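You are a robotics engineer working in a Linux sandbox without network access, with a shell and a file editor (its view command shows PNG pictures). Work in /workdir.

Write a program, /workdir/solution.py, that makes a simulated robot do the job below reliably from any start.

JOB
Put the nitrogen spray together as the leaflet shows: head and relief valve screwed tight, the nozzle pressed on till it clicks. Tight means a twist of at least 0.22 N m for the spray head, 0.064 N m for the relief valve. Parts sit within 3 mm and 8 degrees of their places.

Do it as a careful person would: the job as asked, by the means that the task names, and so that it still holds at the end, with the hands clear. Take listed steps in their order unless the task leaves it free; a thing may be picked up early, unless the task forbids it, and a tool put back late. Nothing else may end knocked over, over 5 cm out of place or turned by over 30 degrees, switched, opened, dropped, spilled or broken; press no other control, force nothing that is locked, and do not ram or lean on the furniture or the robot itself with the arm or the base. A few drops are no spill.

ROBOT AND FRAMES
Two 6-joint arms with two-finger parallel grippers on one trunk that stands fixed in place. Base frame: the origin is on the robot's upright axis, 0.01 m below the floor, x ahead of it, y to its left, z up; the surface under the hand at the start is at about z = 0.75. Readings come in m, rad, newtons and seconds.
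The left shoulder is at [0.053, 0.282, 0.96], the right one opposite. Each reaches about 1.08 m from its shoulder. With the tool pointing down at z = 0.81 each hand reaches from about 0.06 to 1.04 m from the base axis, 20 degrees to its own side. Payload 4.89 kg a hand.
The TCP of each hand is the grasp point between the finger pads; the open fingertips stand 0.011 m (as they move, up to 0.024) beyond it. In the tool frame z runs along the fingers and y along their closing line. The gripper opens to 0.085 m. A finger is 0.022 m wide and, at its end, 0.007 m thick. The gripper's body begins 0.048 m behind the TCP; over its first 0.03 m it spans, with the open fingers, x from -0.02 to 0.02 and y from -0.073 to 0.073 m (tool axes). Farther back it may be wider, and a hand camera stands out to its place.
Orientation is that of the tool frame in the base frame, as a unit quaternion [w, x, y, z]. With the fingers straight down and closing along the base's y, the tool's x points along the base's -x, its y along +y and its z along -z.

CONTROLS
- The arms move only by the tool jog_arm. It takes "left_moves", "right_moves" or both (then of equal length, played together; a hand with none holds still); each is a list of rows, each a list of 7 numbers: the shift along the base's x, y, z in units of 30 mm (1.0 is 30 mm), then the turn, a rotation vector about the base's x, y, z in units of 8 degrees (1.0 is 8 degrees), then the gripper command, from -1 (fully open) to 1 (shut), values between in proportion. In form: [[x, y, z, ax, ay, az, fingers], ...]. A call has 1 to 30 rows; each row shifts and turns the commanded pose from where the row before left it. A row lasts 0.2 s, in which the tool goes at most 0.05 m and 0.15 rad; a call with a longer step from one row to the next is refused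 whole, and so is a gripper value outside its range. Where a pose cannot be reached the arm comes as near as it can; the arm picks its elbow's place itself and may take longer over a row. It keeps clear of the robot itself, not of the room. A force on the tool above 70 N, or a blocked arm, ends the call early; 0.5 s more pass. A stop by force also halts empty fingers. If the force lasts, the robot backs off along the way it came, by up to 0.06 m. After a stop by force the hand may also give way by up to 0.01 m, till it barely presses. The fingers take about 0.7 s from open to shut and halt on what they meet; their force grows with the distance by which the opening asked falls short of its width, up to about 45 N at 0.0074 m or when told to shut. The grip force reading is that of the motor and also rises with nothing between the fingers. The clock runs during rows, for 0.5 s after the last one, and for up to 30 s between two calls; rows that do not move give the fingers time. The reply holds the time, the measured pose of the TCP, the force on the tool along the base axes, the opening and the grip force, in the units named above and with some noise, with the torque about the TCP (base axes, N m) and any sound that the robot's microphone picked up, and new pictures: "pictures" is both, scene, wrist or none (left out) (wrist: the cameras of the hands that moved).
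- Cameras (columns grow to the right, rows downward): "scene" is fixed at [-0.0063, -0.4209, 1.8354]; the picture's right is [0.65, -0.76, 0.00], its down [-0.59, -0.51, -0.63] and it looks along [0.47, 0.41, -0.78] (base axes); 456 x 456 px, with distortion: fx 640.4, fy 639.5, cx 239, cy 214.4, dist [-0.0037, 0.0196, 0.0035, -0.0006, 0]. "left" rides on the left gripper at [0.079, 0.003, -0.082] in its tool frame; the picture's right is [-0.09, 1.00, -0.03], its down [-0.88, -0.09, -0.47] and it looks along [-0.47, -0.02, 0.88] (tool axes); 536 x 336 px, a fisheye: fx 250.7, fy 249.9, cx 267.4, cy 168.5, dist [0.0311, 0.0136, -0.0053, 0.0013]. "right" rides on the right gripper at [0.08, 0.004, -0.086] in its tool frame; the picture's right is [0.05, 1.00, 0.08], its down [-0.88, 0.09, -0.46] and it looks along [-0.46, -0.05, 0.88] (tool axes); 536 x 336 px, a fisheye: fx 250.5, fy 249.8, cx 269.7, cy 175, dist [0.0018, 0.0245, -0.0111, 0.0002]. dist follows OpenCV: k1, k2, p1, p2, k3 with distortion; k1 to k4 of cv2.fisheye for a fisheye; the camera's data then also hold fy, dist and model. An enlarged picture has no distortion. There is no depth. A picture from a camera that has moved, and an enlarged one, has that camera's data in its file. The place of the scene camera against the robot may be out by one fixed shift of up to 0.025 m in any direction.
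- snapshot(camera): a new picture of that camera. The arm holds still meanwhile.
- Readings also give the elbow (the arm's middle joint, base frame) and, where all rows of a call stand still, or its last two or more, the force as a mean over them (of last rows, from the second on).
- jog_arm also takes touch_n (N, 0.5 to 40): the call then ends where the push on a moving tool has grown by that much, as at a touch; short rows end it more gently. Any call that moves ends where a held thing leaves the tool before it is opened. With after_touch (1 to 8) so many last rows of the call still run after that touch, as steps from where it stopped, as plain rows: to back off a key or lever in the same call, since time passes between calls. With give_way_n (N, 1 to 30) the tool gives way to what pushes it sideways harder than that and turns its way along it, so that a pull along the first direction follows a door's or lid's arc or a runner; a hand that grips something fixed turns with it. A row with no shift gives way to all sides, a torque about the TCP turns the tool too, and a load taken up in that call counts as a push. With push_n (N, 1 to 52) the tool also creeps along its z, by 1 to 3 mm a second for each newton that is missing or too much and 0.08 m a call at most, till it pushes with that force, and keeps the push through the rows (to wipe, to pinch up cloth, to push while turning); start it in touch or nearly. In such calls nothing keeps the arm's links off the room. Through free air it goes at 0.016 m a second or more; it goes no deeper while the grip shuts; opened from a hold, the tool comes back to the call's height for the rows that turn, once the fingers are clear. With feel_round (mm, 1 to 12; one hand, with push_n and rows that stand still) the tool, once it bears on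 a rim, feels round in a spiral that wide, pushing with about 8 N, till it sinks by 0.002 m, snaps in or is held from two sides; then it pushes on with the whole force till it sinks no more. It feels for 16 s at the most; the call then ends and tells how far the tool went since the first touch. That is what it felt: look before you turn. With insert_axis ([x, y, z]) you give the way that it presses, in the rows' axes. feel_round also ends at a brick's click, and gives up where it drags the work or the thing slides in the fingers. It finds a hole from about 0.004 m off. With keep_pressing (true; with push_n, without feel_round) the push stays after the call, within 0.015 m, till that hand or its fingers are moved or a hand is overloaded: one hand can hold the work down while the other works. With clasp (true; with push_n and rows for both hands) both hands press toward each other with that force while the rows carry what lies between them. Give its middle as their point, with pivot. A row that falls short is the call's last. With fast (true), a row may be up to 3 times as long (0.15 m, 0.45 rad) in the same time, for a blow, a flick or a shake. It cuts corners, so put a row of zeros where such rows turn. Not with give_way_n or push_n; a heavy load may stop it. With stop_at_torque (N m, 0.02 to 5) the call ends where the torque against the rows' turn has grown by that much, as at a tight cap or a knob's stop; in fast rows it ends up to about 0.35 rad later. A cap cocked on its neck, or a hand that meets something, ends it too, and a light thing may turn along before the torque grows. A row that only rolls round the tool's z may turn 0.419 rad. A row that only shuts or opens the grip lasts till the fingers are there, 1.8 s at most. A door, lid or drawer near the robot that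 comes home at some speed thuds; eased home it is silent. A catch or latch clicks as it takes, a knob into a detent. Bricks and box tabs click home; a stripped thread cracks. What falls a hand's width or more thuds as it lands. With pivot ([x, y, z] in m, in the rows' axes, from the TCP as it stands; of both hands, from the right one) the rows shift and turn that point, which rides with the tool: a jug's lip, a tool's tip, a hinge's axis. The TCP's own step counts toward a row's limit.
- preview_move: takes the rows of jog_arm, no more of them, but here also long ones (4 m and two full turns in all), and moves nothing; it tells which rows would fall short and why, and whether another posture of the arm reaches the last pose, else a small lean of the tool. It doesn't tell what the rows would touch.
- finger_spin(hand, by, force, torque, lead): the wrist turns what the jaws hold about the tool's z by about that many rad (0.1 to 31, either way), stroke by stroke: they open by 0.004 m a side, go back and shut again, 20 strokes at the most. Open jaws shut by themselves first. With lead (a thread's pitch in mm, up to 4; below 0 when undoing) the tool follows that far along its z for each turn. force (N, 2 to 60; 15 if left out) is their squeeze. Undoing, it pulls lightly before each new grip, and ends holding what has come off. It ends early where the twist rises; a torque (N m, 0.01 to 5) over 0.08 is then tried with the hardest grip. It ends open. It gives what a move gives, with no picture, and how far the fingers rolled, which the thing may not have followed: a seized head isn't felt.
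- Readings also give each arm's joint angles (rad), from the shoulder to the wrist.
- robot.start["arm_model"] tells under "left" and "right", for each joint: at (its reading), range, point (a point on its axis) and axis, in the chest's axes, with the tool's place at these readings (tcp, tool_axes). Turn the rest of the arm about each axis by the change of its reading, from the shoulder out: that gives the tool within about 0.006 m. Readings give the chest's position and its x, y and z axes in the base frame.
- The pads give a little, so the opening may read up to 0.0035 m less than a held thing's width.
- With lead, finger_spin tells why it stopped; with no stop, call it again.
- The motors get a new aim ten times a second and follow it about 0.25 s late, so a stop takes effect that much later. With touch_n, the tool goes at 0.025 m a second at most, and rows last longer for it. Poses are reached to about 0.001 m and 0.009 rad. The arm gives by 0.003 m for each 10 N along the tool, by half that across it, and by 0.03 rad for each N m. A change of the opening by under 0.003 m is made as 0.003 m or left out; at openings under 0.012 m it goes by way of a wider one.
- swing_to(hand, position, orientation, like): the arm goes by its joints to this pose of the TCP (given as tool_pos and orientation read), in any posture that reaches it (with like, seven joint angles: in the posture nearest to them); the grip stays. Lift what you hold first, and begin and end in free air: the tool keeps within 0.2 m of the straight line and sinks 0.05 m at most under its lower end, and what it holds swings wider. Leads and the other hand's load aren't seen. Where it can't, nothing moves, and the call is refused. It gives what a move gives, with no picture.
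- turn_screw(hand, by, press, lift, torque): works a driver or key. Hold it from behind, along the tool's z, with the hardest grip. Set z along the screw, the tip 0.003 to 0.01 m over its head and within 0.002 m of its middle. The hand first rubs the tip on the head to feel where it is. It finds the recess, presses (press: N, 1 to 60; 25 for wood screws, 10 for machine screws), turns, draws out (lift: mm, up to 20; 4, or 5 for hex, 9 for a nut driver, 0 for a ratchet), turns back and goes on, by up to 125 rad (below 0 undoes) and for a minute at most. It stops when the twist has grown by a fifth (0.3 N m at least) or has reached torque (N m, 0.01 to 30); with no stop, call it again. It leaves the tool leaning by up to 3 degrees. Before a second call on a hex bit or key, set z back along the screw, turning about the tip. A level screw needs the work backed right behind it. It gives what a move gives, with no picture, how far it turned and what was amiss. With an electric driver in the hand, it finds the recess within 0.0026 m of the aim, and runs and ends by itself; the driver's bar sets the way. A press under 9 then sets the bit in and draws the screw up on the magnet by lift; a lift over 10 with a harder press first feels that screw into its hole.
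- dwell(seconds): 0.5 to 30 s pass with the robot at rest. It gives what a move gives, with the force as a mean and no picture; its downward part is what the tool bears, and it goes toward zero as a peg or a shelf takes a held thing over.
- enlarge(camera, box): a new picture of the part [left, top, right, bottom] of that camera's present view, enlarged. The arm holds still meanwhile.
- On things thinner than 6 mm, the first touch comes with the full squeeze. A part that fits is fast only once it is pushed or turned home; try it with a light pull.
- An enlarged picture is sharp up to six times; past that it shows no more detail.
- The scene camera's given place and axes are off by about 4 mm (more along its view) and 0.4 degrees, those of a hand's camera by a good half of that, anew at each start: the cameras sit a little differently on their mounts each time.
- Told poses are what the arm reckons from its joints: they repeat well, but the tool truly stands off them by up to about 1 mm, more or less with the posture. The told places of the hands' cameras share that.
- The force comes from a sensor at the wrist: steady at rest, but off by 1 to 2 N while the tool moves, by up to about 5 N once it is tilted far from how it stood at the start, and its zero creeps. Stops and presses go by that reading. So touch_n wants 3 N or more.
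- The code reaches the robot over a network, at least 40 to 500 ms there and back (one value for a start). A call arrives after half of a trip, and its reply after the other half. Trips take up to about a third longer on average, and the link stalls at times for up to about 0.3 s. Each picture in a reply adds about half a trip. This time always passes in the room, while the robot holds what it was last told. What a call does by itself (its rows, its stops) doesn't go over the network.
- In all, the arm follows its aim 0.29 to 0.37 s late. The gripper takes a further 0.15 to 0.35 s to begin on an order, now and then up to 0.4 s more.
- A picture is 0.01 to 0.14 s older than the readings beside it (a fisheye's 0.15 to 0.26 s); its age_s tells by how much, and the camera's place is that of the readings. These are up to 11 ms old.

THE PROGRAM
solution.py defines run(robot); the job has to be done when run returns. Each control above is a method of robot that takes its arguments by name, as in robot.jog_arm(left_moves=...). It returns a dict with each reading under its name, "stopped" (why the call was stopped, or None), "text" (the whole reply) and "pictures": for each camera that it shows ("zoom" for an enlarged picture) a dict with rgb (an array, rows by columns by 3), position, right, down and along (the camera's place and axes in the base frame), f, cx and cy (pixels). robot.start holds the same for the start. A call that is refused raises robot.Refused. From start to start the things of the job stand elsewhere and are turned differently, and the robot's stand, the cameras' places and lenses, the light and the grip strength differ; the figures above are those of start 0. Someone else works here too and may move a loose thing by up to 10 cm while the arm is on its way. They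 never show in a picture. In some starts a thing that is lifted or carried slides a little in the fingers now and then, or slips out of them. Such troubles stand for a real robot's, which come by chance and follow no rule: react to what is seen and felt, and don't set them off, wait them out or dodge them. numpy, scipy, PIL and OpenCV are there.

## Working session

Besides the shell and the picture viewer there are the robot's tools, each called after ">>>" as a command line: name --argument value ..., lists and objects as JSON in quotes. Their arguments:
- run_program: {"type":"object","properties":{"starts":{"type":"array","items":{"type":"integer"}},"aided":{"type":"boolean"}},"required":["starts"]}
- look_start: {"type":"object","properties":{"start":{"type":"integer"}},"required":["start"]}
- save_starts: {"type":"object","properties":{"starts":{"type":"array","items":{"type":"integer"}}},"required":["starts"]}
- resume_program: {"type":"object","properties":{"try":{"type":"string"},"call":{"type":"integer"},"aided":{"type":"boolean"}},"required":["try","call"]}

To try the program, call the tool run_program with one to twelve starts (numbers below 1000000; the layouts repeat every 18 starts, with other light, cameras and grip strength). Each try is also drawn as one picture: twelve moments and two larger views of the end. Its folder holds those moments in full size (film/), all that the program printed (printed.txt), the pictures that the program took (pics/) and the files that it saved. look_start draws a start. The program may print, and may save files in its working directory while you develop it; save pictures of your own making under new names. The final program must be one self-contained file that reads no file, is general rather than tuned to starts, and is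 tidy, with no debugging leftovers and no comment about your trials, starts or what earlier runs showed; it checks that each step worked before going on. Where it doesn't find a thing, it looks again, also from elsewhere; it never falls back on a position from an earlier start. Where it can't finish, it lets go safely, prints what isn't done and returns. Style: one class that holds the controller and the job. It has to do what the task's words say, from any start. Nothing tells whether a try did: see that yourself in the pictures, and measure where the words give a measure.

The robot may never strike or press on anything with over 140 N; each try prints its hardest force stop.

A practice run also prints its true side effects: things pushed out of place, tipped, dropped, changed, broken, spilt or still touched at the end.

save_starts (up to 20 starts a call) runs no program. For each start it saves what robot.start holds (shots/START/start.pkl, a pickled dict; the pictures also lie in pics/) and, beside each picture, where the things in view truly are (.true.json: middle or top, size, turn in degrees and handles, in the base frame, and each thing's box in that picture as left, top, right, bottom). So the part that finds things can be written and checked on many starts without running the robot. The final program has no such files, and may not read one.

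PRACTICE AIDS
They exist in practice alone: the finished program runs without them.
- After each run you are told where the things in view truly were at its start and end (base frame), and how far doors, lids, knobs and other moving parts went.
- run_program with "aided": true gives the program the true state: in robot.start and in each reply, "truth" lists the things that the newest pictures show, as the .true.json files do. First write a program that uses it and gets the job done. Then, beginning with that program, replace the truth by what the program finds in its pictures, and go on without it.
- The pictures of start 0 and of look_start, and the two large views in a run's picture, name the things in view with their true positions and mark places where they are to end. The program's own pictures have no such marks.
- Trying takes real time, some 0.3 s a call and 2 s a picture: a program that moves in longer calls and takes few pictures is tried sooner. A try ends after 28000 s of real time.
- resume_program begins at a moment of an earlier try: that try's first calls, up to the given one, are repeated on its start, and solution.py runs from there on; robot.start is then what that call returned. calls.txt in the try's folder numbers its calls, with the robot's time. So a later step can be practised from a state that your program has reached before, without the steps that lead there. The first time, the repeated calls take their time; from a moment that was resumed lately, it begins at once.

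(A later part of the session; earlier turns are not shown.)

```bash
            if norm((self.tool(hand) - goal)[:3, 3] * [1, 1, 0.6]) < within:
                break
            self.move(hand, goal, step=0.008)

    def travel(self, hand, goal, **options):
        """Goes to the goal by a free way; tells whether it got there."""
        corners = self.route(hand, goal)
        return (corners is not None and not self.move(hand, *corners, **options)
                and norm((self.tool(hand) - goal)[:3, 3]) < 0.015)

    def go_to_best(self, hand, poses, cost):
        """Travels to the cheapest of the poses that is free; returns its index, or None."""
        order, tries = np.argsort(cost), 0
        for first in range(0, len(order), 30):
            batch = order[first:first + 30]
            for index in batch[self.clearance(hand, poses[batch]) > 0.025][:1]:
                if self.travel(hand, poses[index], rest=5):
                    return index
                tries += 1
                if tries == 4:
                    return None
        return None

    def grip(self, hand, opening):
        self.arms[hand].opening = float(np.clip(opening, 0, WIDE_OPEN))
        self.follow(hand, [])
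        return self.width(hand)

    def park(self, hand):
        goal = pose_of([0.55, 0.55 * np.sign(self.arms[hand].base[1]), 1.12], axes_of(-Z, -X))
        return norm((self.tool(hand) - goal)[:3, 3]) < 0.02 or self.travel(hand, goal)

E
cat > dev/m2.py <<'E'
    # ---------------------------------------------------------------- pictures

    def zoom(self, hand, point, size):
        """A view from the hand's camera round a point, about size metres wide."""
        lens = self.arms[hand].lens
        ray = placed(inv(self.tool(hand) @ self.arms[hand].mount), point)
        middle = [lens["cx"], lens["cy"]] + lens["f"] * unit(ray[:2]) * np.arctan2(norm(ray[:2]), ray[2])
        limit = np.array(lens["rgb"].shape[1::-1])
        half = int(np.clip(lens["f"] * np.arctan(size / 2 / norm(ray)), 43, limit.min() / 2))
        left, top = np.clip(middle.astype(int) - half, 0, limit - 2 * half).tolist()
        picture = self.call("enlarge", camera=hand, box=[left, top, left + 2 * half, top + 2 * half])["pictures"]["zoom"]
        near = [each for each in HANDS if each == hand or norm(self.tool(each)[:3, 3] - point) < 0.2]
        return Record(
            hand=hand, camera=camera_pose(picture), f=picture["f"], middle=np.array([picture["cx"], picture["cy"]]),
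            rgb=cv2.GaussianBlur(np.float32(picture["rgb"]), (0, 0), 0.8), tints={},
            grippers=[piece(placed(self.tool(each), corners)).faces
                      for each in near for corners in hand_boxes(self.width(each))])

    def viewpoints(self, hand, point, distance, rises=(72, 55, 38), ignore=()):
        """Tool poses from which the camera looks at the point, their lines of sight, and how cramped each line is."""
        sights = directions(12, rises)
        steps = np.linspace(0.015, distance, 40)[:, None]
        ray = point + steps[..., None] * sights
        room = np.minimum(self.gap(ray, ignore), self.arm_gap(OTHER[hand], ray)) / np.minimum(steps / 2, 0.025)
        cramped = 1 - np.clip(room.min(axis=0), -0.5, 1)
        axes = axes_of(-directions(6, (70, 52, 35))[:, None], heading(angles(12))).reshape(-1, 3, 3)
        local = -sights @ axes
        inward = np.arctan2(-local[..., 0], local[..., 2])
        which, sight = np.nonzero((inward > radians(2)) & (inward < radians(21)) & (abs(local[..., 1]) < 0.42))
        poses = pose_of(point + distance * sights[sight] - axes[which] @ self.arms[hand].mount[:3, 3], axes[which])
        usable = (self.posture(hand, poses).slack > 0.05) & (poses[:, 2, 3] > self.floor + 0.11)
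        return poses[usable], sights[sight][usable], cramped[sight][usable]

    def look_round(self, hand, point, size, ignore=()):
        """Close views of a point from three sides."""
        poses, sights, cramped = self.viewpoints(hand, point, 0.23, ignore=ignore)
        penalty, views = 3 * cramped + self.random.uniform(0, 0.2, len(poses)), []
        for _ in range(3):
            index = self.go_to_best(hand, poses, self.effort(hand, poses) + penalty)
            if index is None:
                break
            views.append(self.zoom(hand, point, size))
            penalty += 8 * np.maximum(0.75 - norm(sights - sights[index]), 0)
        return views

    def balance_white(self, hand, views):
        """Takes the brighter half of wide views, which is table, for neutral."""
        colours = np.vstack([view.rgb[::6, ::6].reshape(-1, 3) for view in views]) + 1
        colours = colours[colours.max(axis=1) < 250]
        colours = colours[colours.sum(axis=1) > np.median(colours.sum(axis=1))]
        self.arms[hand].white = np.median(colours / colours.mean(axis=1, keepdims=True), axis=0)

    def tint(self, view, name):
        """How much each pixel has the named colour, from 0 to 1."""
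        if name not in view.tints:
            red, green, blue = np.moveaxis(np.log(view.rgb / self.arms[view.hand].white + 12), -1, 0)
            warm, yellow, bright = red - green, green - blue, np.maximum(np.maximum(red, green), blue)
            measure = {
                "brass": lambda: np.minimum(yellow - 0.3, 0.4 + 0.2 * yellow - warm),
                "red": lambda: warm - 0.25 * np.maximum(yellow, 0) - 0.33,
                "blue": lambda: -1.5 * (yellow + 0.4 * warm + 0.38),
                "board": lambda: -3 * (yellow + warm + 0.16),
                "dark": lambda: (np.percentile(bright[::4, ::4], 60) - bright - 0.6) / 3,
            }[name]()
            view.tints[name] = np.float32(np.clip(0.5 + 2 * measure, 0, 1))
        return view.tints[name]

    def eye(self, view):
        return view.camera @ self.arms[view.hand].correction

    def project(self, view, points):
        eye = self.eye(view)
        ray = (points - eye[:3, 3]) @ eye[:3, :3]
        return view.middle + view.f * ray[..., :2] / np.maximum(ray[..., 2:], 1e-3)

    def rays(self, view, pixels):
        return unit(np.insert((pixels - view.middle) / view.f, 2, 1, axis=-1) @ self.eye(view)[:3, :3].T)

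    def sees(self, view, points, ignore=()):
        """Whether each point is in the picture, clear of the grippers and of the things not to be ignored."""
        pixels, eye = self.project(view, points), self.eye(view)[:3, 3]
        seen = ((pixels > 3) & (pixels < np.array(view.rgb.shape[1::-1]) - 4)).all(axis=1)
        for faces in view.grippers:
            seen[seen] = ~hidden_by(faces, eye, points[seen])
        ray = points[seen] + np.geomspace(0.003, 0.13, 12)[:, None, None] * unit(eye - points[seen])
        seen[seen] = self.gap(ray, ignore).min(axis=0) > -0.001
        return seen

    def vote(self, views, points, tint, ignore=()):
        """Per view and point: 1 where the picture has the tint there, 0 where not, NaN where it is not seen."""
        votes = np.full((len(views), len(points)), np.nan)
        for row, view in zip(votes, views):
            seen = self.sees(view, points, ignore)
            column, line = np.round(self.project(view, points[seen])).astype(int).T
            row[seen] = self.tint(view, tint)[line, column] > 0.5
        return votes

    def clouds(self, views, tint, low, high, step, radius, ignore=()):
        """Clusters of the cells between two corners that have the tint in the views; the densest first."""
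        cells = [np.zeros((0, 3))]
        for view in views:
            eye = self.eye(view)[:3, 3]
            far = norm((low + high) / 2 - eye)
            skip = max(1, int(0.8 * step * view.f / far))
            rays = self.rays(view, skip * np.argwhere(self.tint(view, tint)[::skip, ::skip] > 0.5)[:, ::-1])
            for distance in np.arange(0.05, far + norm(high - low) / 2, step):
                points = eye + distance * rays
                cells.append(points[((points > low) & (points < high)).all(axis=1)])
        shape = ((high - low) / step).astype(int) + 1
        numbers = np.unique(np.ravel_multi_index(((np.vstack(cells) - low) / step).astype(int).T, shape))
        cells = low + step * (np.column_stack(np.unravel_index(numbers, shape)) + 0.5)
        cells = cells[sum(ndimage.map_coordinates(self.tint(view, tint), self.project(view, cells).T[::-1], order=0) > 0.5
                          for view in views) >= 2]
        votes = self.vote(views, cells, tint, ignore)
        needed = np.maximum(2, 0.7 * np.isfinite(votes).sum(axis=0))
        cells = cells[(np.nansum(votes, axis=0) >= needed) & (self.gap(cells, ignore) > 0.002)]
        while len(cells) > 5:
            some = cells[::1 + len(cells) // 500]
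            centre = some[KDTree(some).query_ball_point(some, radius, return_length=True).argmax()]
            for _ in range(3):
                cloud = cells[norm(cells - centre) < radius]
                centre = cloud.mean(axis=0)
            yield cloud
            cells = cells[norm(cells - centre) > radius + 0.015]

    # ---------------------------------------------------------------- fitting shapes to pictures

    def whole(self, name):
        return [name, *self.fitted] if name == "canister" else [name]

    def outline(self, view, name, pose, count=None):
        """Per piece, of the first count: its tint, visible points of its outline and their normals in the picture."""
        eye = placed(inv(pose), self.eye(view)[:3, 3]) / self.scale
        pieces, points, normals, owners = self.shapes[name][:count], [], [], []
        for index, part in enumerate(pieces):
            if part.outlined:
                pixels = self.project(view, placed(pose, self.scale * part.points))
                loop = cv2.convexHull(np.float32(pixels), returnPoints=False)[:, 0]
                loop = np.append(loop, loop[0])
                sides = np.diff(pixels[loop], axis=0)
                length = np.append(0, np.cumsum(norm(sides)))
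                stops = np.linspace(0, length[-1], int(np.clip(length[-1] / 6, 8, 80)) + 2)[1:-1]
                points += [np.stack([np.interp(stops, length, part.points[loop, k]) for k in range(3)], axis=1)]
                normals += [unit(sides[np.searchsorted(length, stops) - 1] @ [[0, -1], [1, 0]])]
                owners += [index] * len(stops)
        points, normals, owners = np.vstack(points), np.vstack(normals), np.array(owners)
        seen = self.sees(view, placed(pose, self.scale * points), self.whole(name))
        for index, part in enumerate(pieces):
            if part.faces is not None:
                others = seen & (owners != index)
                seen[others] = ~hidden_by(part.faces, eye, points[others])
        return [(pieces[index].tint, self.scale * points[seen & (owners == index)], normals[seen & (owners == index)])
                for index in np.unique(owners[seen])]

    def edges(self, view, outline, pose, reach):
        """Rows of outline point, normal, the picture's edge along that normal, and its weight: 0 if there is none."""
        rows = [np.zeros((0, 7))]
        for tint, points, normals in outline:
            span = int(np.clip(reach * view.f / norm(placed(pose, points[0]) - view.camera[:3, 3]), 4, 100))
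            steps = np.arange(-span - 1, span + 2)
            pixels = self.project(view, placed(pose, points))
            across = pixels[:, None] + steps[:, None] * normals[:, None]
            aside = 1.5 * (normals @ [[0, 1], [-1, 0]])[:, None]
            colour = sum(sample(view.rgb, across + k * aside) for k in (-1, 0, 1)) / 3
            strength = norm(colour[:, 2:] - colour[:, :-2]) / (norm(colour.mean(axis=1))[:, None] + 40)
            if tint:
                amount = sample(self.tint(view, tint), across)
                fall = ndimage.uniform_filter1d(amount[:, :-2] - amount[:, 2:], 5, axis=1)
                strength = (strength + 0.5 * fall) * np.clip(fall / 0.06, 0, 1)
            best = 1 + (strength * np.exp(-(steps[1:-1] / span) ** 2))[:, 1:-1].argmax(axis=1)
            before, peak, after = (strength[np.arange(len(best)), best + k] for k in (-1, 0, 1))
            fine = np.clip((after - before) / np.maximum(4 * peak - 2 * before - 2 * after, 1e-6), -1, 1)
            rows.append(np.column_stack([points, normals, dot(normals, pixels) + best - span + fine,
                                         (peak > 0.035) * (1.0 if tint else 0.4)]))
        return np.vstack(rows)

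    def misfit(self, view, pose, rows):
        return dot(rows[:, 3:5], self.project(view, placed(pose, rows[:, :3]))) - rows[:, 5]

    def fit(self, name, pose, views, freedom=ANY_WAY, reaches=(4, 3, 2, 1.2, 0.7, 0, 0), count=None):
        """Moves the pose till the outline lies on the pictures' edges, sought within each reach (mm) in turn.

        Gives the pose and its match: the share of the outline that lies on edges.
        """
        for turn, reach in enumerate(reaches):
            if turn % 3 == 0:
                outlines = [self.outline(view, name, pose, count) for view in views]
            found = [self.edges(view, outline, pose, reach / 1000) for view, outline in zip(views, outlines)]
            trust, pivot = np.vstack(found)[:, 6], self.middle(name, pose)
            if np.count_nonzero(trust) < 8:
                return Record(pose=pose, match=0.0)
            errors, slopes = [], []
            for view, rows in zip(views, found):
                errors += [self.misfit(view, pose, rows)]
                pull = np.column_stack([self.misfit(view, shifted(pose, 1e-5 * e), rows) - errors[-1] for e in (X, Y, Z)])
                slopes += [1e5 * np.hstack([pull, np.cross(placed(pose, rows[:, :3]) - pivot, pull) / 0.02])]
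            errors, slopes, step = np.concatenate(errors), np.vstack(slopes) @ freedom.T, np.zeros(len(freedom))
            for _ in range(4):
                weights = trust / (1 + ((errors + slopes @ step) / max(1.0, 1.5 * reach)) ** 2)
                step = -np.linalg.solve(slopes.T * weights @ slopes + 1e6 * np.eye(len(freedom)),
                                        slopes.T @ (weights * errors))
            motion = step @ freedom
            pose = pose_of(pivot + motion[:3], turned(motion[3:] / 0.02)) @ shifted(pose, -pivot)
        return Record(pose=pose, match=np.mean((trust > 0) * np.exp(-((errors + slopes @ step) / 2.5) ** 2)))

    def guesses(self, name, views, near):
        """Rough poses of a loose part, from where its colour shows near a point."""
        thing = THINGS[name]
        reach = self.metres(35 + 0.6 * thing.span)
        low, high = np.maximum(near - reach, [-9, -9, self.floor - 0.008]), near + reach
        radius = {"valve": 0.016, "nozzle": 0.016}.get(name, self.metres(0.7 * thing.span))
        clouds = self.clouds(views, thing.pieces[0].tint, low, high, 0.003 if name == "head" else 0.002, radius, [name])
        for cloud in itertools.islice(clouds, 2):
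            if name == "tube":
                a, b = cloud[self.random.integers(len(cloud), size=(2, 100))]
                on_line = norm(np.cross(cloud[:, None] - a, unit(b - a + 1e-9))) < 0.004
                lengths = [len(np.unique((cloud[on] @ unit(way) / 0.004).round())) for on, way in zip(on_line.T, b - a)]
                rod = cloud[on_line[:, np.argmax(lengths + 0.001 * on_line.sum(axis=0))]]
                centre = rod.mean(axis=0)
                longest = np.linalg.svd(rod - centre, full_matrices=False)[2][0]
                yield [pose_of(centre + tip * way, axes_of(way, X + 0.1 * Y)) for way in (longest, -longest)
                       for along in [(rod - centre) @ way] for tip in (along.min(), *along.max() - self.metres([89, 116]))]
            else:
                ways = directions(4, [65]) if name == "ring" else np.vstack([directions(10, [0]), -Z])
                yield pose_of(cloud.mean(axis=0) - self.metres(thing.middle) * ways, axes_of(ways, X + Z))

    def recognise(self, name, views, guesses, freedom=ANY_WAY):
        """The best fit that any of the rough poses leads to."""
        def best(fits, count):
            return sorted(fits, key=lambda fit: -fit.match)[:count]

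        if {"head", "nozzle"} & set(self.whole(name)):
            if name != "canister":
                bodies = [self.fit(name, pose, views, reaches=(9, 7, 5, 3, 2, 1), count=1) for pose in guesses]
                body = best(bodies, 1)[0].pose
                guesses = [body, body @ pose_of(self.metres(1.9 * THINGS[name].middle * Z), axes_of(-Z, X))]
            fits = [self.fit(name, pose, views, freedom, (4, 2, 1)) for body in guesses for pose in spun(body, angles(30))]
        else:
            fits = [self.fit(name, pose, views, freedom, (7, 5, 3, 2, 1)) for pose in guesses]
        return best([self.fit(name, fit.pose, views, freedom) for fit in best(fits, 4)], 1)[0]

E
cat > dev/m3.py <<'E'
    # ---------------------------------------------------------------- finding things

    def overview(self, centre):
        """Wide views of the table round a point, from high up, three with each hand."""
        views = []
        for hand in HANDS:
            self.park(OTHER[hand])
            side = np.sign(self.arms[hand].base[1]) * Y
            for back, out in ((0.16, 0.15), (0.08, 0.26), (0, 0.15)):
                place = [centre[0] - back, centre[1], 1.1] + out * side
                pulls = np.arange(0, 0.3, 0.02)
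                poses = pose_of(place + pulls[:, None] * unit((self.arms[hand].base - place) * (1 - Z)), axes_of(-Z, side))
                if self.go_to_best(hand, poses, pulls) is not None:
                    views.append(self.zoom(hand, np.array([*centre[:2], 0.75]) + 0.1 * side, 0.55))
        return views

    def find_board(self, views):
        """Pose of the large blue-green patch on the table, or None."""
        for hand in {view.hand for view in views}:
            self.balance_white(hand, [view for view in views if view.hand == hand])
        cells = grid([0.4, -0.6, 0.75], [1.05, 0.6, 0.751], 0.006)[:, :, 0]
        covered = np.zeros(cells.shape[:2], bool)
        for view in views:
            board = np.float32((self.tint(view, "board") > 0.5) & (self.tint(view, "dark") < 0.6))
            covered |= cv2.remap(board, np.float32(self.project(view, cells)), None, cv2.INTER_NEAREST) > 0
        patches, count = ndimage.label(ndimage.binary_opening(covered, iterations=3))
        if count == 0:
            return None
        patch = cells[patches == 1 + np.bincount(patches.ravel())[1:].argmax()]
        middle, sides, angle = cv2.minAreaRect(np.float32(patch[:, :2]))
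        if not 0.35 < max(sides) < 0.65:
            return None
        return spun(pose_of([*middle, 0.75]), radians(angle + 90 * (sides[1] > sides[0])))

    def find_bores(self, views):
        """Dark round openings high over the board, such as the canister's and the tube stand's."""
        cells = placed(self.poses["board"], grid([-0.22, -0.17, 0.075], [0.22, 0.17, 0.145], 0.004))
        rim = 0.0135 * heading(angles(8))
        contrast = []
        for view in views:
            light = np.log(view.rgb.mean(axis=2) + 12)
            around = [sample(light, self.project(view, cells.reshape(len(cells), -1, 3) + off))
                      for off in [*rim, *(0.3 * rim[::2])]]
            step = (np.min(around[:8], axis=0) - np.max(around[8:], axis=0)).reshape(cells.shape[:3])
            contrast.append(ndimage.maximum_filter(np.clip(step, 0, 1), (3, 3, 1)))
        score, bores = ndimage.gaussian_filter(np.sqrt(contrast).mean(axis=0), 1), []
        while score.max() > 0.35 and len(bores) < 2:
            bores.append(cells[np.unravel_index(score.argmax(), score.shape)])
            score[norm((cells - bores[-1])[..., :2]) < 0.04] = 0
        return sorted(bores, key=lambda bore: -bore[2])

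    def find_leaflet(self, views):
        """Half-spaces that enclose the leaning leaflet, from its print seen in pairs of pictures; or None."""
        sift, points = cv2.SIFT_create(contrastThreshold=0.02), [np.zeros((0, 3))]
        marks = [sift.detectAndCompute(cv2.convertScaleAbs(view.rgb[..., 1], alpha=160 / np.median(view.rgb)), None)
                 for view in views]
        for pair in itertools.combinations([k for k, mark in enumerate(marks) if len(mark[0]) > 2], 2):
            matches = cv2.BFMatcher().knnMatch(marks[pair[0]][1], marks[pair[1]][1], k=2)
            matches = [(a.queryIdx, a.trainIdx) for a, b in matches if a.distance < 0.8 * b.distance]
            if matches:
                a, b = (self.rays(views[k], np.array([marks[k][0][i].pt for i in column]))
                        for k, column in zip(pair, zip(*matches)))
                first, second = (self.eye(views[k])[:3, 3] for k in pair)
                across = np.cross(a, b)
                depth = dot(np.cross(second - first, b), across) / (dot(across, across) + 1e-12)
                points.append((first + depth[:, None] * a)[abs(unit(across) @ (second - first)) < 0.004])
        points = np.vstack(points)
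        local = placed(inv(self.poses["board"]), points)
        points = points[(abs(local[:, 2] - 0.16) < 0.14) & (norm(local) < 0.65) & (abs(local[:, 1]) > 0.13)]
        if len(points) < 30:
            return None
        a, b, c = points[self.random.integers(len(points), size=(3, 300))]
        near = abs(dot(points[:, None] - a, unit(np.cross(b - a, c - a) + 1e-9 * Z))) < 0.005
        points = points[near[:, near.sum(axis=0).argmax()]]
        middle = points.mean(axis=0)
        normal = np.linalg.eigh(np.cov(points.T))[1][:, 0]
        normal *= np.sign(normal[2])
        if len(points) < 30 or normal[2] > 0.8:
            return None
        along = unit(np.cross(normal, Z))
        back = np.cross(along, Z)
        low, high = np.sort(points @ along)[[2, -3]]
        spare = max(LEAFLET_WIDTH - high + low, 0.03)
        top = max(self.floor + LEAFLET_HEIGHT, np.sort(points[:, 2])[-3] + 0.015)
        rear = back @ middle + (top - middle[2]) * normal[2] / norm(normal[:2]) + 0.06
        return np.array([[*normal, normal @ middle + 0.002], [*along, high + spare], [*-along, spare - low],
                         [*Z, top], [*back, rear]])

    def calibrate(self, hand, views):
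        """Corrects the camera's place on the hand till its views of the canister's bore agree.

        Gives the bore's middle and the things' scale.
        """
        self.park(OTHER[hand])
        arm, canister, found = self.arms[hand], self.poses["canister"], []
        bore = self.middle("canister", canister)

        def add(view):
            fit = self.fit("canister", canister, [view], SHIFT, (10, 8, 5, 3, 1, 0, 0))
            if fit.match > 0.7:
                found.append((view, self.edges(view, self.outline(view, "canister", fit.pose), fit.pose, 0)))
            return fit.match > 0.7

        def misfits(x):
            arm.correction = pose_of(x[:3], turned(x[3:6]))
            pose = shifted(canister, x[6:9]) @ np.diag([1 + x[9], 1 + x[9], 1, 1])
            return np.concatenate([self.misfit(view, pose, rows) * np.sqrt(60 / len(rows)) for view, rows in found]
                                  + [x[:6] * 2000])

        poses, _, cramped = self.viewpoints(hand, bore, 0.17, ignore=["canister"])
        penalty, good = 5 * cramped, 0
        for _ in range(9):
            index = self.go_to_best(hand, poses, 0.3 * self.effort(hand, poses) + penalty) if good < 5 else None
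            if index is None:
                break
            good += add(self.zoom(hand, bore, 0.09))
            penalty += (poses[:, :3, :3] * poses[index, :3, :3]).sum(axis=1) @ [1, 1, 4]
        for view in views:
            if view.hand == hand:
                add(view)
        if len(found) < 4:
            raise RuntimeError(f"the {hand} camera has too few views of the canister")
        x = least_squares(misfits, np.zeros(10), loss="soft_l1").x
        misfits(x)
        return np.append(bore + x[6:9], self.scale * (1 + x[9]))

    def note_furniture(self, views):
        """Finds board, canister and leaflet in wide views; tells whether all three were there."""
        board = self.find_board(views)
        if board is None:
            return False
        self.poses["board"] = board
        bores, leaflet = self.find_bores(views), self.find_leaflet(views)
        if len(bores) < 2 or leaflet is None:
            return False
        self.leaflet = leaflet
        board = self.fit("board", board, views, UPRIGHT, (20, 15, 10, 6, 4)).pose
        self.note("board", spun(board, pi * (placed(inv(board), bores[1])[0] > 0)))
        self.note("canister", pose_of(bores[0] - self.metres(THINGS["canister"].middle * Z)))
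        return True

    def survey(self):
        """Finds everything on the table and calibrates both hand cameras."""
        for hand in HANDS:
            self.rise(hand, max(1.11 - self.tool(hand)[2, 3], 0), step=0.03, rest=3)
        ahead = np.array([0.72, 0, 0.75])
        board = self.find_board([self.zoom(hand, ahead, 1.0) for hand in HANDS])
        for aside in (0, 0.08, -0.08, 0.16, -0.16):
            views = self.overview(ahead + (aside + (0 if board is None else board[1, 3])) * Y - abs(aside) / 2 * X)
            if self.note_furniture(views):
                break
            board = self.find_board(views)
        else:
            raise RuntimeError("the board, the canister or the leaflet was not found")
        *bore, self.scale = np.mean([self.calibrate(hand, views) for hand in HANDS[::-1]], axis=0)
        self.note("canister", pose_of(bore - self.metres(THINGS["canister"].middle * Z)))
        board = self.fit("board", self.poses["board"], views, UPRIGHT, (10, 6, 4, 0)).pose
        self.note("board", shifted(board, (self.poses["canister"] - board)[2, 3] * Z))
        leaflet = self.find_leaflet(views)
        if leaflet is not None:
            self.leaflet = leaflet
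        for name in ("head", "nozzle", "valve", "tube", "ring"):
            any(self.inspect(name, place) for place in self.candidates(name, views))

    def candidates(self, name, views):
        """A few places at which wide views may show the thing, the likeliest first."""
        if name == "canister" and not self.fitted:
            return self.find_bores(views)[:1]
        thing = THINGS["ring" if name == "canister" else name]
        low, high = {"canister": (0.085, 0.12), "head": (0.008, 0.04)}.get(name, (-0.008, 0.07))
        clouds = self.clouds(views, thing.pieces[0].tint, np.array([0.2, -0.75, self.floor + low]),
                             np.array([1.15, 0.75, self.floor + high]), 0.004 if name == "head" else 0.0025,
                             self.metres(0.7 * thing.span) if name != "nozzle" else 0.014, self.whole(name))
        return [cloud.mean(axis=0) for cloud in itertools.islice(clouds, 3)]

    def inspect(self, name, near, expected=None):
        """Looks closely for the thing near a point, and notes its pose if it is there."""
        size = self.metres(THINGS[name].span * 1.3 + (60 if expected is None else 30))
        for hand in self.nearer_first(near):
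            self.park(OTHER[hand])
            views = self.look_round(hand, near, size, self.whole(name))
            if len(views) >= 2:
                break
        else:
            return False
        if name == "canister":
            place = shifted(self.poses[name], (near - self.poses[name][:3, 3]) * (1 - Z))
            best = self.recognise(name, views, [place], SLIDE_AND_TURN if "head" in self.fitted else SLIDE)
        else:
            best = Record(match=0.0) if expected is None else self.fit(name, expected, views)
            for guesses in self.guesses(name, views, near) if best.match < 0.6 else ():
                best = max(best, self.recognise(name, views, guesses), key=lambda fit: fit.match)
                if best.match > 0.6:
                    break
        if best.match > GOOD_MATCH:
            self.note(name, best.pose)
        return best.match > GOOD_MATCH

    def search(self, name):
        """Finds a thing whose place is not known, looking ever wider."""
        centre = self.poses.get(name, self.poses["board"])[:3, 3]
        for off in ([0, 0, 0], [0.05, 0.05, 0], [0.05, 0.3, 0], [0.05, -0.3, 0], [-0.2, 0.2, 0], [-0.2, -0.2, 0]):
            views = self.overview(np.clip(centre + off, [0.5, -0.4, 0], [0.85, 0.4, 1]))
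            if any(self.inspect(name, place) for place in self.candidates(name, views)):
                return
            centre = self.poses["board"][:3, 3]
        raise RuntimeError(f"the {name} was not found")

E
cat > dev/m4.py <<'E'
    # ---------------------------------------------------------------- handling parts

    def seat(self, name, level):
        """The part's pose on its seat, at one of the seat's heights."""
        seat = THINGS[name].seat
        under = self.poses[seat.on]
        return pose_of(placed(under, self.metres([seat.x, 0, getattr(seat, level)])), axes_of(Z, under[:3, 0]))

    def is_seated(self, name, level="loose"):
        """Whether the part stands straight on its seat, no higher than the given level."""
        pose = self.poses[name]
        off = (pose - self.seat(name, level))[:3, 3]
        return norm(off[:2]) < 0.003 and -0.01 < off[2] < 0.0018 and pose[2, 2] > np.cos(radians(7))

    def holds(self, name, pose, width, front):
        """Tool poses in the part's frame that grip it across its axis, and what speaks against each."""
        axis = pose[:3, 2]
        if abs(axis[2]) > 0.85:
            sides = heading(angles(24))
            tilts = [90] if name == "ring" else [90, 70] if axis[2] > 0 else [-45]
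        else:
            sides, tilts = [unit(pose[2, :3] * (1 - Z))], [-40, -20, 0, 20, 35, 48, 58, 75, 90]
        holds, costs = [], []
        for side, tilt, flip in itertools.product(sides, radians(tilts), (1, -1)):
            cos, sin = np.cos(tilt), np.sin(tilt)
            along = -sin * Z - cos * side
            corner = placed(pose, (front + HALF_FINGER * cos * (1 + np.sign(tilt))) * Z)
            depth = HALF_FINGER if len(sides) > 1 else np.clip(self.height(corner) - 0.0012, 0.002, HALF_FINGER)
            tip = (front + HALF_FINGER * cos) * Z + (HALF_FINGER * abs(sin) - depth) * side
            holds.append(pose_of(tip - finger_length(width) * along, axes_of(along, flip * (sin * side - cos * Z))))
            costs.append(0.5 * abs(tilt - radians(90 if len(sides) > 1 else 45)) + 0.5 * (flip < 0))
        return np.array(holds), np.array(costs)

    def spins(self, hand, name, hold, width):
        """Turns about the seat's axis with which the hand can put the held part on, the best first."""
        spins = angles(36)
        clear, loose = (spun(self.seat(name, level), spins) @ hold for level in ("clear", "loose"))
        room = np.min([self.elbow_room(hand, poses, opening, [name]) for poses, opening in
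                       ((shifted(clear, 0.025 * Z), width), (loose, width), (loose, width + 0.011))], axis=0)
        cost = (0.3 * self.effort(hand, clear) - 60 * np.minimum(room, 0.02)
                - 2 * np.minimum(self.posture(hand, clear).slack, 0.5))
        order = np.argsort(cost + (name == "nozzle") * abs(wrap(spins)))
        return spins[order][room[order] > 0]

    def grasps(self, name, pose):
        """Ways to grip the part where it is, the best first."""
        known, ways = self.poses[name], []
        self.note(name, pose)
        for rank, (width, front) in enumerate(self.metres(THINGS[name].handles)):
            holds, costs = self.holds(name, pose, width, front)
            poses = pose @ holds
            for hand, spare in itertools.product(HANDS, (0.02, 0.009)):
                room = np.min([self.elbow_room(hand, shifted(poses, lift * Z), width + spare + 0.004)
                               for lift in (0, 0.015, 0.03, 0.05)], axis=0)
                free = (room > 0) & (self.elbow_room(hand, poses, width + 0.002) > 0)
                cost = (costs + rank + (spare < 0.01) + 0.15 * self.effort(hand, poses) - 40 * np.minimum(room, 0.012)
                        - np.minimum(self.posture(hand, poses).slack, 0.5))
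                ways += [Record(hand=hand, hold=holds[k], width=width, opening=width + spare, cost=cost[k],
                                to_mount=rank == 0) for k in np.flatnonzero(free)]
        self.note(name, known)
        return sorted(ways, key=lambda way: way.cost)

    def direct(self, name, ways):
        """Those grasps with which the part can go straight onto its seat."""
        return (way for way in ways if way.to_mount and len(self.spins(way.hand, name, way.hold, way.width)) > 1)

    def held_pose(self, hand):
        return self.tool(hand) @ inv(self.arms[hand].hold)

    def close_up(self, hand, name, pose):
        return self.zoom(hand, self.middle(name, pose), self.metres(1.2 * THINGS[name].span + 30))

    def pick(self, name, way):
        """From above the part: checks its place, grips and lifts it; tells whether the hand has it."""
        hand, arm, pose = way.hand, self.arms[way.hand], self.poses[name]
        round_from_above = name in ("ring", "valve", "tube") and abs(pose[2, 2]) > 0.85
        view = self.close_up(hand, name, pose)
        fit = max((self.fit(name, pose, [view], SLIDE if round_from_above else SLIDE_AND_TURN, reaches)
                   for reaches in ((2, 1.5, 1, 0, 0), (10, 8, 6, 4, 3, 2, 1, 0, 0))), key=lambda fit: fit.match)
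        if fit.match < GOOD_MATCH:
            return False
        self.note(name, fit.pose)
        grasp = fit.pose @ way.hold
        if self.elbow_room(hand, grasp[None], way.opening)[0] < -0.003:
            return False
        self.move(hand, shifted(grasp, 0.035 * Z), step=0.008)
        if self.move(hand, grasp, step=0.005, touch_n=6) and (self.tool(hand) - grasp)[2, 3] > 0.003:
            self.rise(hand, 0.04)
            return False
        self.settle(hand, grasp, 0.0007)
        if abs(self.grip(hand, way.width - 0.003 if name == "ring" else 0) - way.width) > 0.004:
            self.let_go(hand, way.opening)
            return False
        arm.held, arm.hold = name, way.hold
        if self.rise(hand, 0.05):
            self.let_go(hand, way.opening)
        return arm.held is not None

    def let_go(self, hand, opening=None):
        """Opens the fingers and lifts them clear."""
        arm = self.arms[hand]
        if arm.held:
            self.poses[arm.held] = self.held_pose(hand)
            self.solids.pop(arm.held, None)
        arm.held = None
        self.grip(hand, opening or self.width(hand) + 0.011)
        self.rise(hand, 0.04)

    def put_down(self, hand):
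        """Lays the held part on a free spot, if possible so that it can next go straight onto its seat."""
        arm, board = self.arms[hand], self.poses["board"]
        name, spots = arm.held, placed(board, grid([-0.2, -0.18, 0], [0.21, 0.19, 0.01], 0.06).reshape(-1, 3))
        body, choices = self.spheres(name, np.eye(4)), []
        for rank, rise in enumerate(radians(THINGS[name].rests)):
            across = heading(angles(12) + pi / 2)
            axes = axes_of(np.cos(rise) * heading(angles(12)) + np.sin(rise) * Z, np.array([across, -across]))
            poses = spun(pose_of(spots[:, None, None], axes).reshape(-1, 4, 4), -bearing(arm.hold[:3, 1]))
            poses = shifted(poses, poses[:, :3, 3] - self.middle(name, poses))
            points = placed(poses, body[:, :3])
            drop = self.height(points * (1 - Z) + self.floor * Z)
            poses = shifted(poses, (self.floor - drop - points[..., 2] + body[:, 3]).max(axis=1)[:, None] * Z)
            room = (self.gap(placed(poses, body[:, :3]), [name]) - body[:, 3]).min(axis=1)
            poses, room = (each[(room > 0.02) & (np.ptp(drop, axis=1) < 0.001)] for each in (poses, room))
            free = np.min([self.elbow_room(hand, shifted(poses @ arm.hold, lift * Z), self.width(hand) + 0.012, [name])
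                           for lift in (0.002, 0.05)], axis=0) > 0
            cost = (rank + norm((poses - self.tool(hand))[:, :2, 3]) / 2 + norm((poses - board)[:, :2, 3])
                    - 3 * np.minimum(room, 0.07) + self.random.uniform(0, 0.1, len(poses)))
            choices += zip(cost[free], poses[free])
        poses = [pose for _, pose in sorted(choices, key=lambda choice: choice[0])]
        handy = (pose for pose in poses[:60] if any(self.direct(name, self.grasps(name, pose))))
        for pose in itertools.chain(itertools.islice(handy, 3), poses[:5]):
            if self.travel(hand, shifted(pose @ arm.hold, 0.03 * Z)):
                self.rise(hand, -0.036, step=0.002, touch_n=4)
                break
            if self.has_lost(hand):
                break
        self.let_go(hand)

    def has_lost(self, hand):
        return self.width(hand) < 0.002 or "left the tool" in (self.reading["stopped"] or "")

    def side_view(self, hand, point, size):
        """A view of what the hand is doing at a point, taken by the other hand from across its own line of sight."""
        helper = OTHER[hand]
        own = unit((self.tool(hand) @ self.arms[hand].mount)[:3, 3] - point)
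        ignore = [self.arms[hand].held, "canister", "ring", "tube"]
        options = [self.viewpoints(helper, point, distance, (38, 24), ignore) for distance in (0.26, 0.34, 0.45)]
        poses, sights, cramped = map(np.concatenate, zip(*options))
        cost = 0.5 * self.effort(helper, poses) + 3 * cramped + 3 * (sights @ own) ** 2 + 4 * norm(poses[:, :3, 3] - point)
        return [] if self.go_to_best(helper, poses, cost) is None else [self.zoom(helper, point, size)]

    def track_canister(self, views):
        """Refits the canister with all that is on it; gives the views that show it, each made to agree with it."""
        freedom = SLIDE_AND_TURN if "head" in self.fitted else SLIDE
        pose, agreeing = self.fit("canister", self.poses["canister"], views, freedom, (4, 3, 3, 2, 2)).pose, []
        for view in views:
            sideways = axes_of(self.middle("canister", pose) - view.camera[:3, 3], X + Y).T[:2] @ SHIFT
            fit = self.fit("canister", pose, [view], sideways, (3, 2, 1, 0, 0))
            if fit.match > 0.35:
                view.camera = shifted(view.camera, (pose - fit.pose)[:3, 3])
                agreeing.append(view)
        if agreeing:
            self.note("canister", pose)
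        return agreeing

    def take_aim(self, hand):
        """Measures seat and held part in the same views; names the one that is not where it should be, if any."""
        arm, name, pose = self.arms[hand], self.arms[hand].held, self.held_pose(hand)
        self.note(name, pose)
        low, high = self.seat(name, "clear")[:3, 3] - 0.03 * Z, self.middle(name, pose)
        centre, size = (low + 2 * high) / 3 if name == "tube" else pose[:3, 3], self.metres(THINGS[name].span + 60)
        side = self.side_view(hand, centre, size)
        if name == "ring":
            del self.solids[name]
        views = [self.zoom(hand, centre, size), *side]
        if not self.track_canister(views):
            return "canister"
        x, y, z = self.tool(hand)[:3, :3].T
        between_pads = np.array([[*x, 0, 0, 0], [*y, 0, 0, 0], [*z, 0, 0, 0], [0, 0, 0, *y]])
        fit = self.fit(name, pose, views, between_pads)
        if fit.match < 0.6:
            slides = itertools.product((-0.005, 0, 0.005), (-0.005, 0, 0.005), (-0.24, -0.16, -0.08, 0, 0.08, 0.16, 0.24))
            fits = [self.fit(name, self.tool(hand) @ pose_of([a, 0, b], turned(turn * Y)) @ inv(arm.hold), views,
                             between_pads, (5, 3, 2)) for a, b, turn in slides]
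            again = self.fit(name, max(fits, key=lambda fit: fit.match).pose, views, between_pads)
            fit = again if again.match > fit.match + 0.05 else fit
        if fit.match < 0.35:
            return name
        arm.hold = inv(fit.pose) @ self.tool(hand)
        return None

    def put_on(self, hand):
        """Carries the held part to its seat and sets it on; tells whether it went in."""
        arm, name = self.arms[hand], self.arms[hand].held
        spin = None
        for attempt in range(6):
            spins = self.spins(hand, name, arm.hold, self.width(hand))
            if spin not in spins:
                self.park(OTHER[hand])
                spin = next((spin for spin in spins[:9:3] if not self.has_lost(hand) and self.travel(
                    hand, shifted(spun(self.seat(name, "clear"), spin) @ arm.hold, 0.02 * Z))), None)
            if spin is None or self.move(hand, spun(self.seat(name, "clear"), spin) @ arm.hold, step=0.008, rest=3):
                return False
            missing = self.take_aim(hand)
            if missing == name or self.has_lost(hand):
                return False
            if missing:
                self.rise(hand, 0.04)
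                self.search(missing)
                spin = None
            if spin not in self.spins(hand, name, arm.hold, self.width(hand)):
                continue
            clear, mouth, loose = (spun(self.seat(name, level), spin) @ arm.hold for level in ("clear", "mouth", "loose"))
            self.move(hand, clear, step=0.006)
            if not self.move(hand, shifted(mouth, 0.003 * Z), step=0.005, touch_n=5):
                for off in [0 * Z, *0.001 * heading(angles(4) + attempt)][:5 if attempt else 1]:
                    self.settle(hand, shifted(mouth, 0.0025 * Z + off), 0.0004)
                    self.rise(hand, (loose - self.tool(hand))[2, 3] - 0.004, step=0.0012, touch_n=3.5)
                    if (self.tool(hand) - loose)[2, 3] < min(0.5 * (mouth - loose)[2, 3], 0.003):
                        return True
                    self.rise(hand, (mouth - self.tool(hand))[2, 3] + 0.0025)
        self.rise(hand, (self.seat(name, "clear") - self.held_pose(hand))[2, 3] + 0.02)
        return False

    def mount(self, name):
        """Brings a part from wherever it is onto its seat."""
        for _ in range(12):
            if name not in self.solids:
                self.search(name)
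            if self.is_seated(name):
                self.count_as_fitted(name)
                return
            ways = self.grasps(name, self.poses[name])
            direct = list(itertools.islice(self.direct(name, ways), 3))
            for way in direct + ways[:4]:
                self.park(OTHER[way.hand])
                self.grip(way.hand, way.opening)
                if self.travel(way.hand, shifted(self.poses[name] @ way.hold, 0.05 * Z), rest=5):
                    break
            else:
                way = None
            if way and self.pick(name, way):
                if any(way is each for each in direct) and self.put_on(way.hand) or self.has_lost(way.hand):
                    self.let_go(way.hand)
                else:
                    self.park(OTHER[way.hand])
                    self.put_down(way.hand)
            self.look_again(name)
        raise RuntimeError(f"the {name} could not be set on its seat")

    def look_again(self, name):
        """Looks for a part where it was last, and forgets its place if it is not there."""
        pose = self.poses[name]
        top = placed(pose, self.metres(100 * Z)) if name == "tube" and pose[2, 2] > 0.85 else self.middle(name, pose)
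        if not self.inspect(name, top, pose):
            self.solids.pop(name, None)

E
cat > dev/dbg.py <<'E'

import pickle, time, traceback
np.set_printoptions(precision=4, suppress=True, linewidth=190)
NAMES=dict(ring='sealing ring',tube='dip tube',head='spray head',valve='relief valve',nozzle='spray nozzle',canister='spray canister')
CEN=dict(ring=(0,0,2.5),tube=(0,0,58),head=(0,5.2,28),valve=(0,0,11),nozzle=(15.2,0,23.8),canister=(0,0,60.5))
def mm(v): return '['+' '.join('%.1f'%(1000*x) for x in np.ravel(v))+']'
def draw(s,v,items,size=300,txt=''):
    k=2; im=cv2.resize(np.clip(v.rgb*115/np.median(v.rgb),0,255).astype(np.uint8),None,fx=k,fy=k); A=[]
    for name,pose in items:
        r=s.edges(v,s.outline(v,name,pose),pose,0); px=(s.project(v,placed(pose,r[:,:3]))+.5)*k-.5; e=s.misfit(v,pose,r)
        for p,ok,x in zip(px,r[:,6],e): cv2.circle(im,tuple((p*8).astype(int)),20,(0,255,0) if ok and abs(x)<2 else (255,0,255),-1,cv2.LINE_AA,3)
    im=cv2.resize(im,(size,size),interpolation=cv2.INTER_AREA); cv2.putText(im,txt,(3,12),0,.45,(255,255,0)); return im
class Debug(SprayAssembly):
    def __init__(s,robot):
        super().__init__(robot); s.T={t['name']:t for t in robot.start.get('truth') or []}; s.n=0; s.V=[]; s.k=0; s.fits=[]
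    def p(s,*a): print('%4d %4.0fs'%(s.n,s.reading['time_s']),*a,flush=True)
    def state(s): return dict(reading={k:v for k,v in s.reading.items() if k!='pictures'},arms=s.arms,scale=s.scale,poses=dict(s.poses),leaflet=s.leaflet,solids=dict(s.solids),shapes=dict(s.shapes),fitted=dict(s.fitted),T=s.T)
    def dump(s,tag,items,st,**kw):
        s.k+=1; f='%02d_%s'%(s.k,tag); V=s.V[-6:]
        pickle.dump(dict(st=st,views=[{**vars(v),'tints':{},'camera':v.cam0,'rgb':cv2.imencode('.jpg',v.rgb.round().astype(np.uint8),[1,97,7,0x111111])[1]} for v in V],**kw),open(f+'.pkl','wb'))
        if V: cv2.imwrite(f+'.jpg',np.hstack([draw(s,v,items,400,f) for v in V])[...,::-1])
        return f
    def call(s,control,**a):
        r=super().call(control,**a); s.n+=1
        for t in r.get('truth') or []: s.T[t['name']]=t
        if r['stopped'] and 'as much as was asked' not in r['stopped']: s.p('STOP',r['stopped'][:110])
        ex=[l for l in r['text'].split('\n') if not l.startswith(('left','right','chest','time_s','taken')) and 'times; it has' not in l and l!=r['stopped']]
        if ex: s.p('TEXT',ex)
        return r
    def zoom(s,*a):
        v=super().zoom(*a); v.cam0=v.camera; s.V.append(v); return v
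    def fit(s,name,*a,**k):
        f=super().fit(name,*a,**k); s.fits.append((name,f,len(a)<4 and not k)); return f
    def err(s,name,pose):
        t=s.T.get(NAMES[name]); o='at %s ax %s'%(pose[:3,3].round(3),pose[:3,2].round(2))
        return o+(' err %s tilt %s'%(mm(placed(pose,s.metres(CEN[name]))-t['centre']),t['tilt']) if t else '')
    def st(s,h,tag=''):
        r=s.reading; s.p(tag,s.tool(h)[:3,3],'yaw %.1f'%np.degrees(bearing(s.tool(h)[:3,0])),'F',r[h+'_contact_force'],'T',r[h+'_wrist_torque'],'w',r[h+'_gripper_width'],r[h+'_finger_force'])
    def overview(s,c):
        s.V=[]; r=super().overview(c); s.p('overview',len(r),s.dump('overview',[],s.state())); return r
    def calibrate(s,h,views):
        r=super().calibrate(h,views); t=s.T.get('spray canister'); s.p('cal',h,r,t and mm(r[:3]-[*t['centre'][:2],t['foot_top_z'][1]]),mm(s.arms[h].correction[:3,3])); return r
    def inspect(s,name,near,expected=None):
        s.V=[]; s.fits=[]; st=s.state(); r=super().inspect(name,near,expected)
        F=sorted([f for n,f,full in s.fits if full],key=lambda f:-f.match)
        f=s.dump('inspect_'+name,[(name,F[0].pose)] if F else [],st,name=name,near=near,expected=expected)
        alt=[g.match for g in F if g.pose[:3,2]@F[0].pose[:3,2]<.8]
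        s.p(f,r,*(['m %.2f alt %.2f'%(F[0].match,max(alt+[0])),s.err(name,F[0].pose)] if F else ['nothing near',near])); return r
    def route(s,h,g):
        r=super().route(h,g)
        if r is None: s.p('no route',h,g[:3,3],s.clearance(h,np.array([s.tool(h),g])))
        return r
    def pick(s,name,way):
        s.V=[]; s.fits=[]; st=s.state(); p0=s.poses[name]; r=super().pick(name,way); F=max([f for n,f,_ in s.fits if n==name],key=lambda f:f.match)
        s.p(s.dump('pick_'+name,[(name,F.pose)],st,way=way),r,way.hand,'tilt %.0f cam %.1f open %.0f'%(np.degrees(np.arcsin(-way.hold[2,2])),way.hold[2,0],way.opening*1000),'m %.2f'%F.match,'moved',mm((F.pose-p0)[:3,3]),'w',s.width(way.hand),s.reading[way.hand+'_finger_force']); return r
    def take_aim(s,h):
        s.V=[]; s.fits=[]; st=pickle.loads(pickle.dumps(s.state())); n=s.arms[h].held; p0=s.held_pose(h); c0=s.poses['canister']; r=super().take_aim(h); p=s.held_pose(h)
        s.p(s.dump('aim_'+n,[(n,p),('canister',s.poses['canister'])],st,hand=h),r,'can',[round(float(f.match),2) for k,f,_ in s.fits if k=='canister'],mm((s.poses['canister']-c0)[:2,3]),'part',[round(float(f.match),2) for k,f,full in s.fits if k==n and full],mm((p-p0)[:3,3]@s.tool(h)[:3,:3]),'%.1fdeg'%np.degrees(norm(turn_between(p,p0)))); return r
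    def rise(s,h,by,**o):
        r=super().rise(h,by,**o); n=s.arms[h].held
        if by<0 and n and 'touch_n' in o: s.p('  touch' if r else '  no touch',n,mm((s.held_pose(h)-s.seat(n,'loose'))[:3,3]))
        return r
    def put_down(s,h):
        n=s.arms[h].held; super().put_down(h); s.p('put down',n,s.poses[n][:3,3])
    def mount(s,n):
        super().mount(n); s.p('MOUNTED',n,mm((s.poses[n]-s.seat(n,'loose'))[:3,3]),'cpu %.0f'%time.process_time()); pickle.dump(s.state(),open('state_%d.pkl'%s.n,'wb'))
E
cat > dev/mk.sh <<'E'
#!/bin/bash
cd /workdir; cat dev/m[0-8].py dev/dbg.py - > solution.py; python3 -m py_compile solution.py
E
dev/mk.sh <<'E'
def run(robot):
    s=Debug(robot); s.survey()
    for n in ('ring','tube','head'): s.mount(n)
    for h in HANDS: s.park(h)
E
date
```

```text
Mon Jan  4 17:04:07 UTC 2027
```

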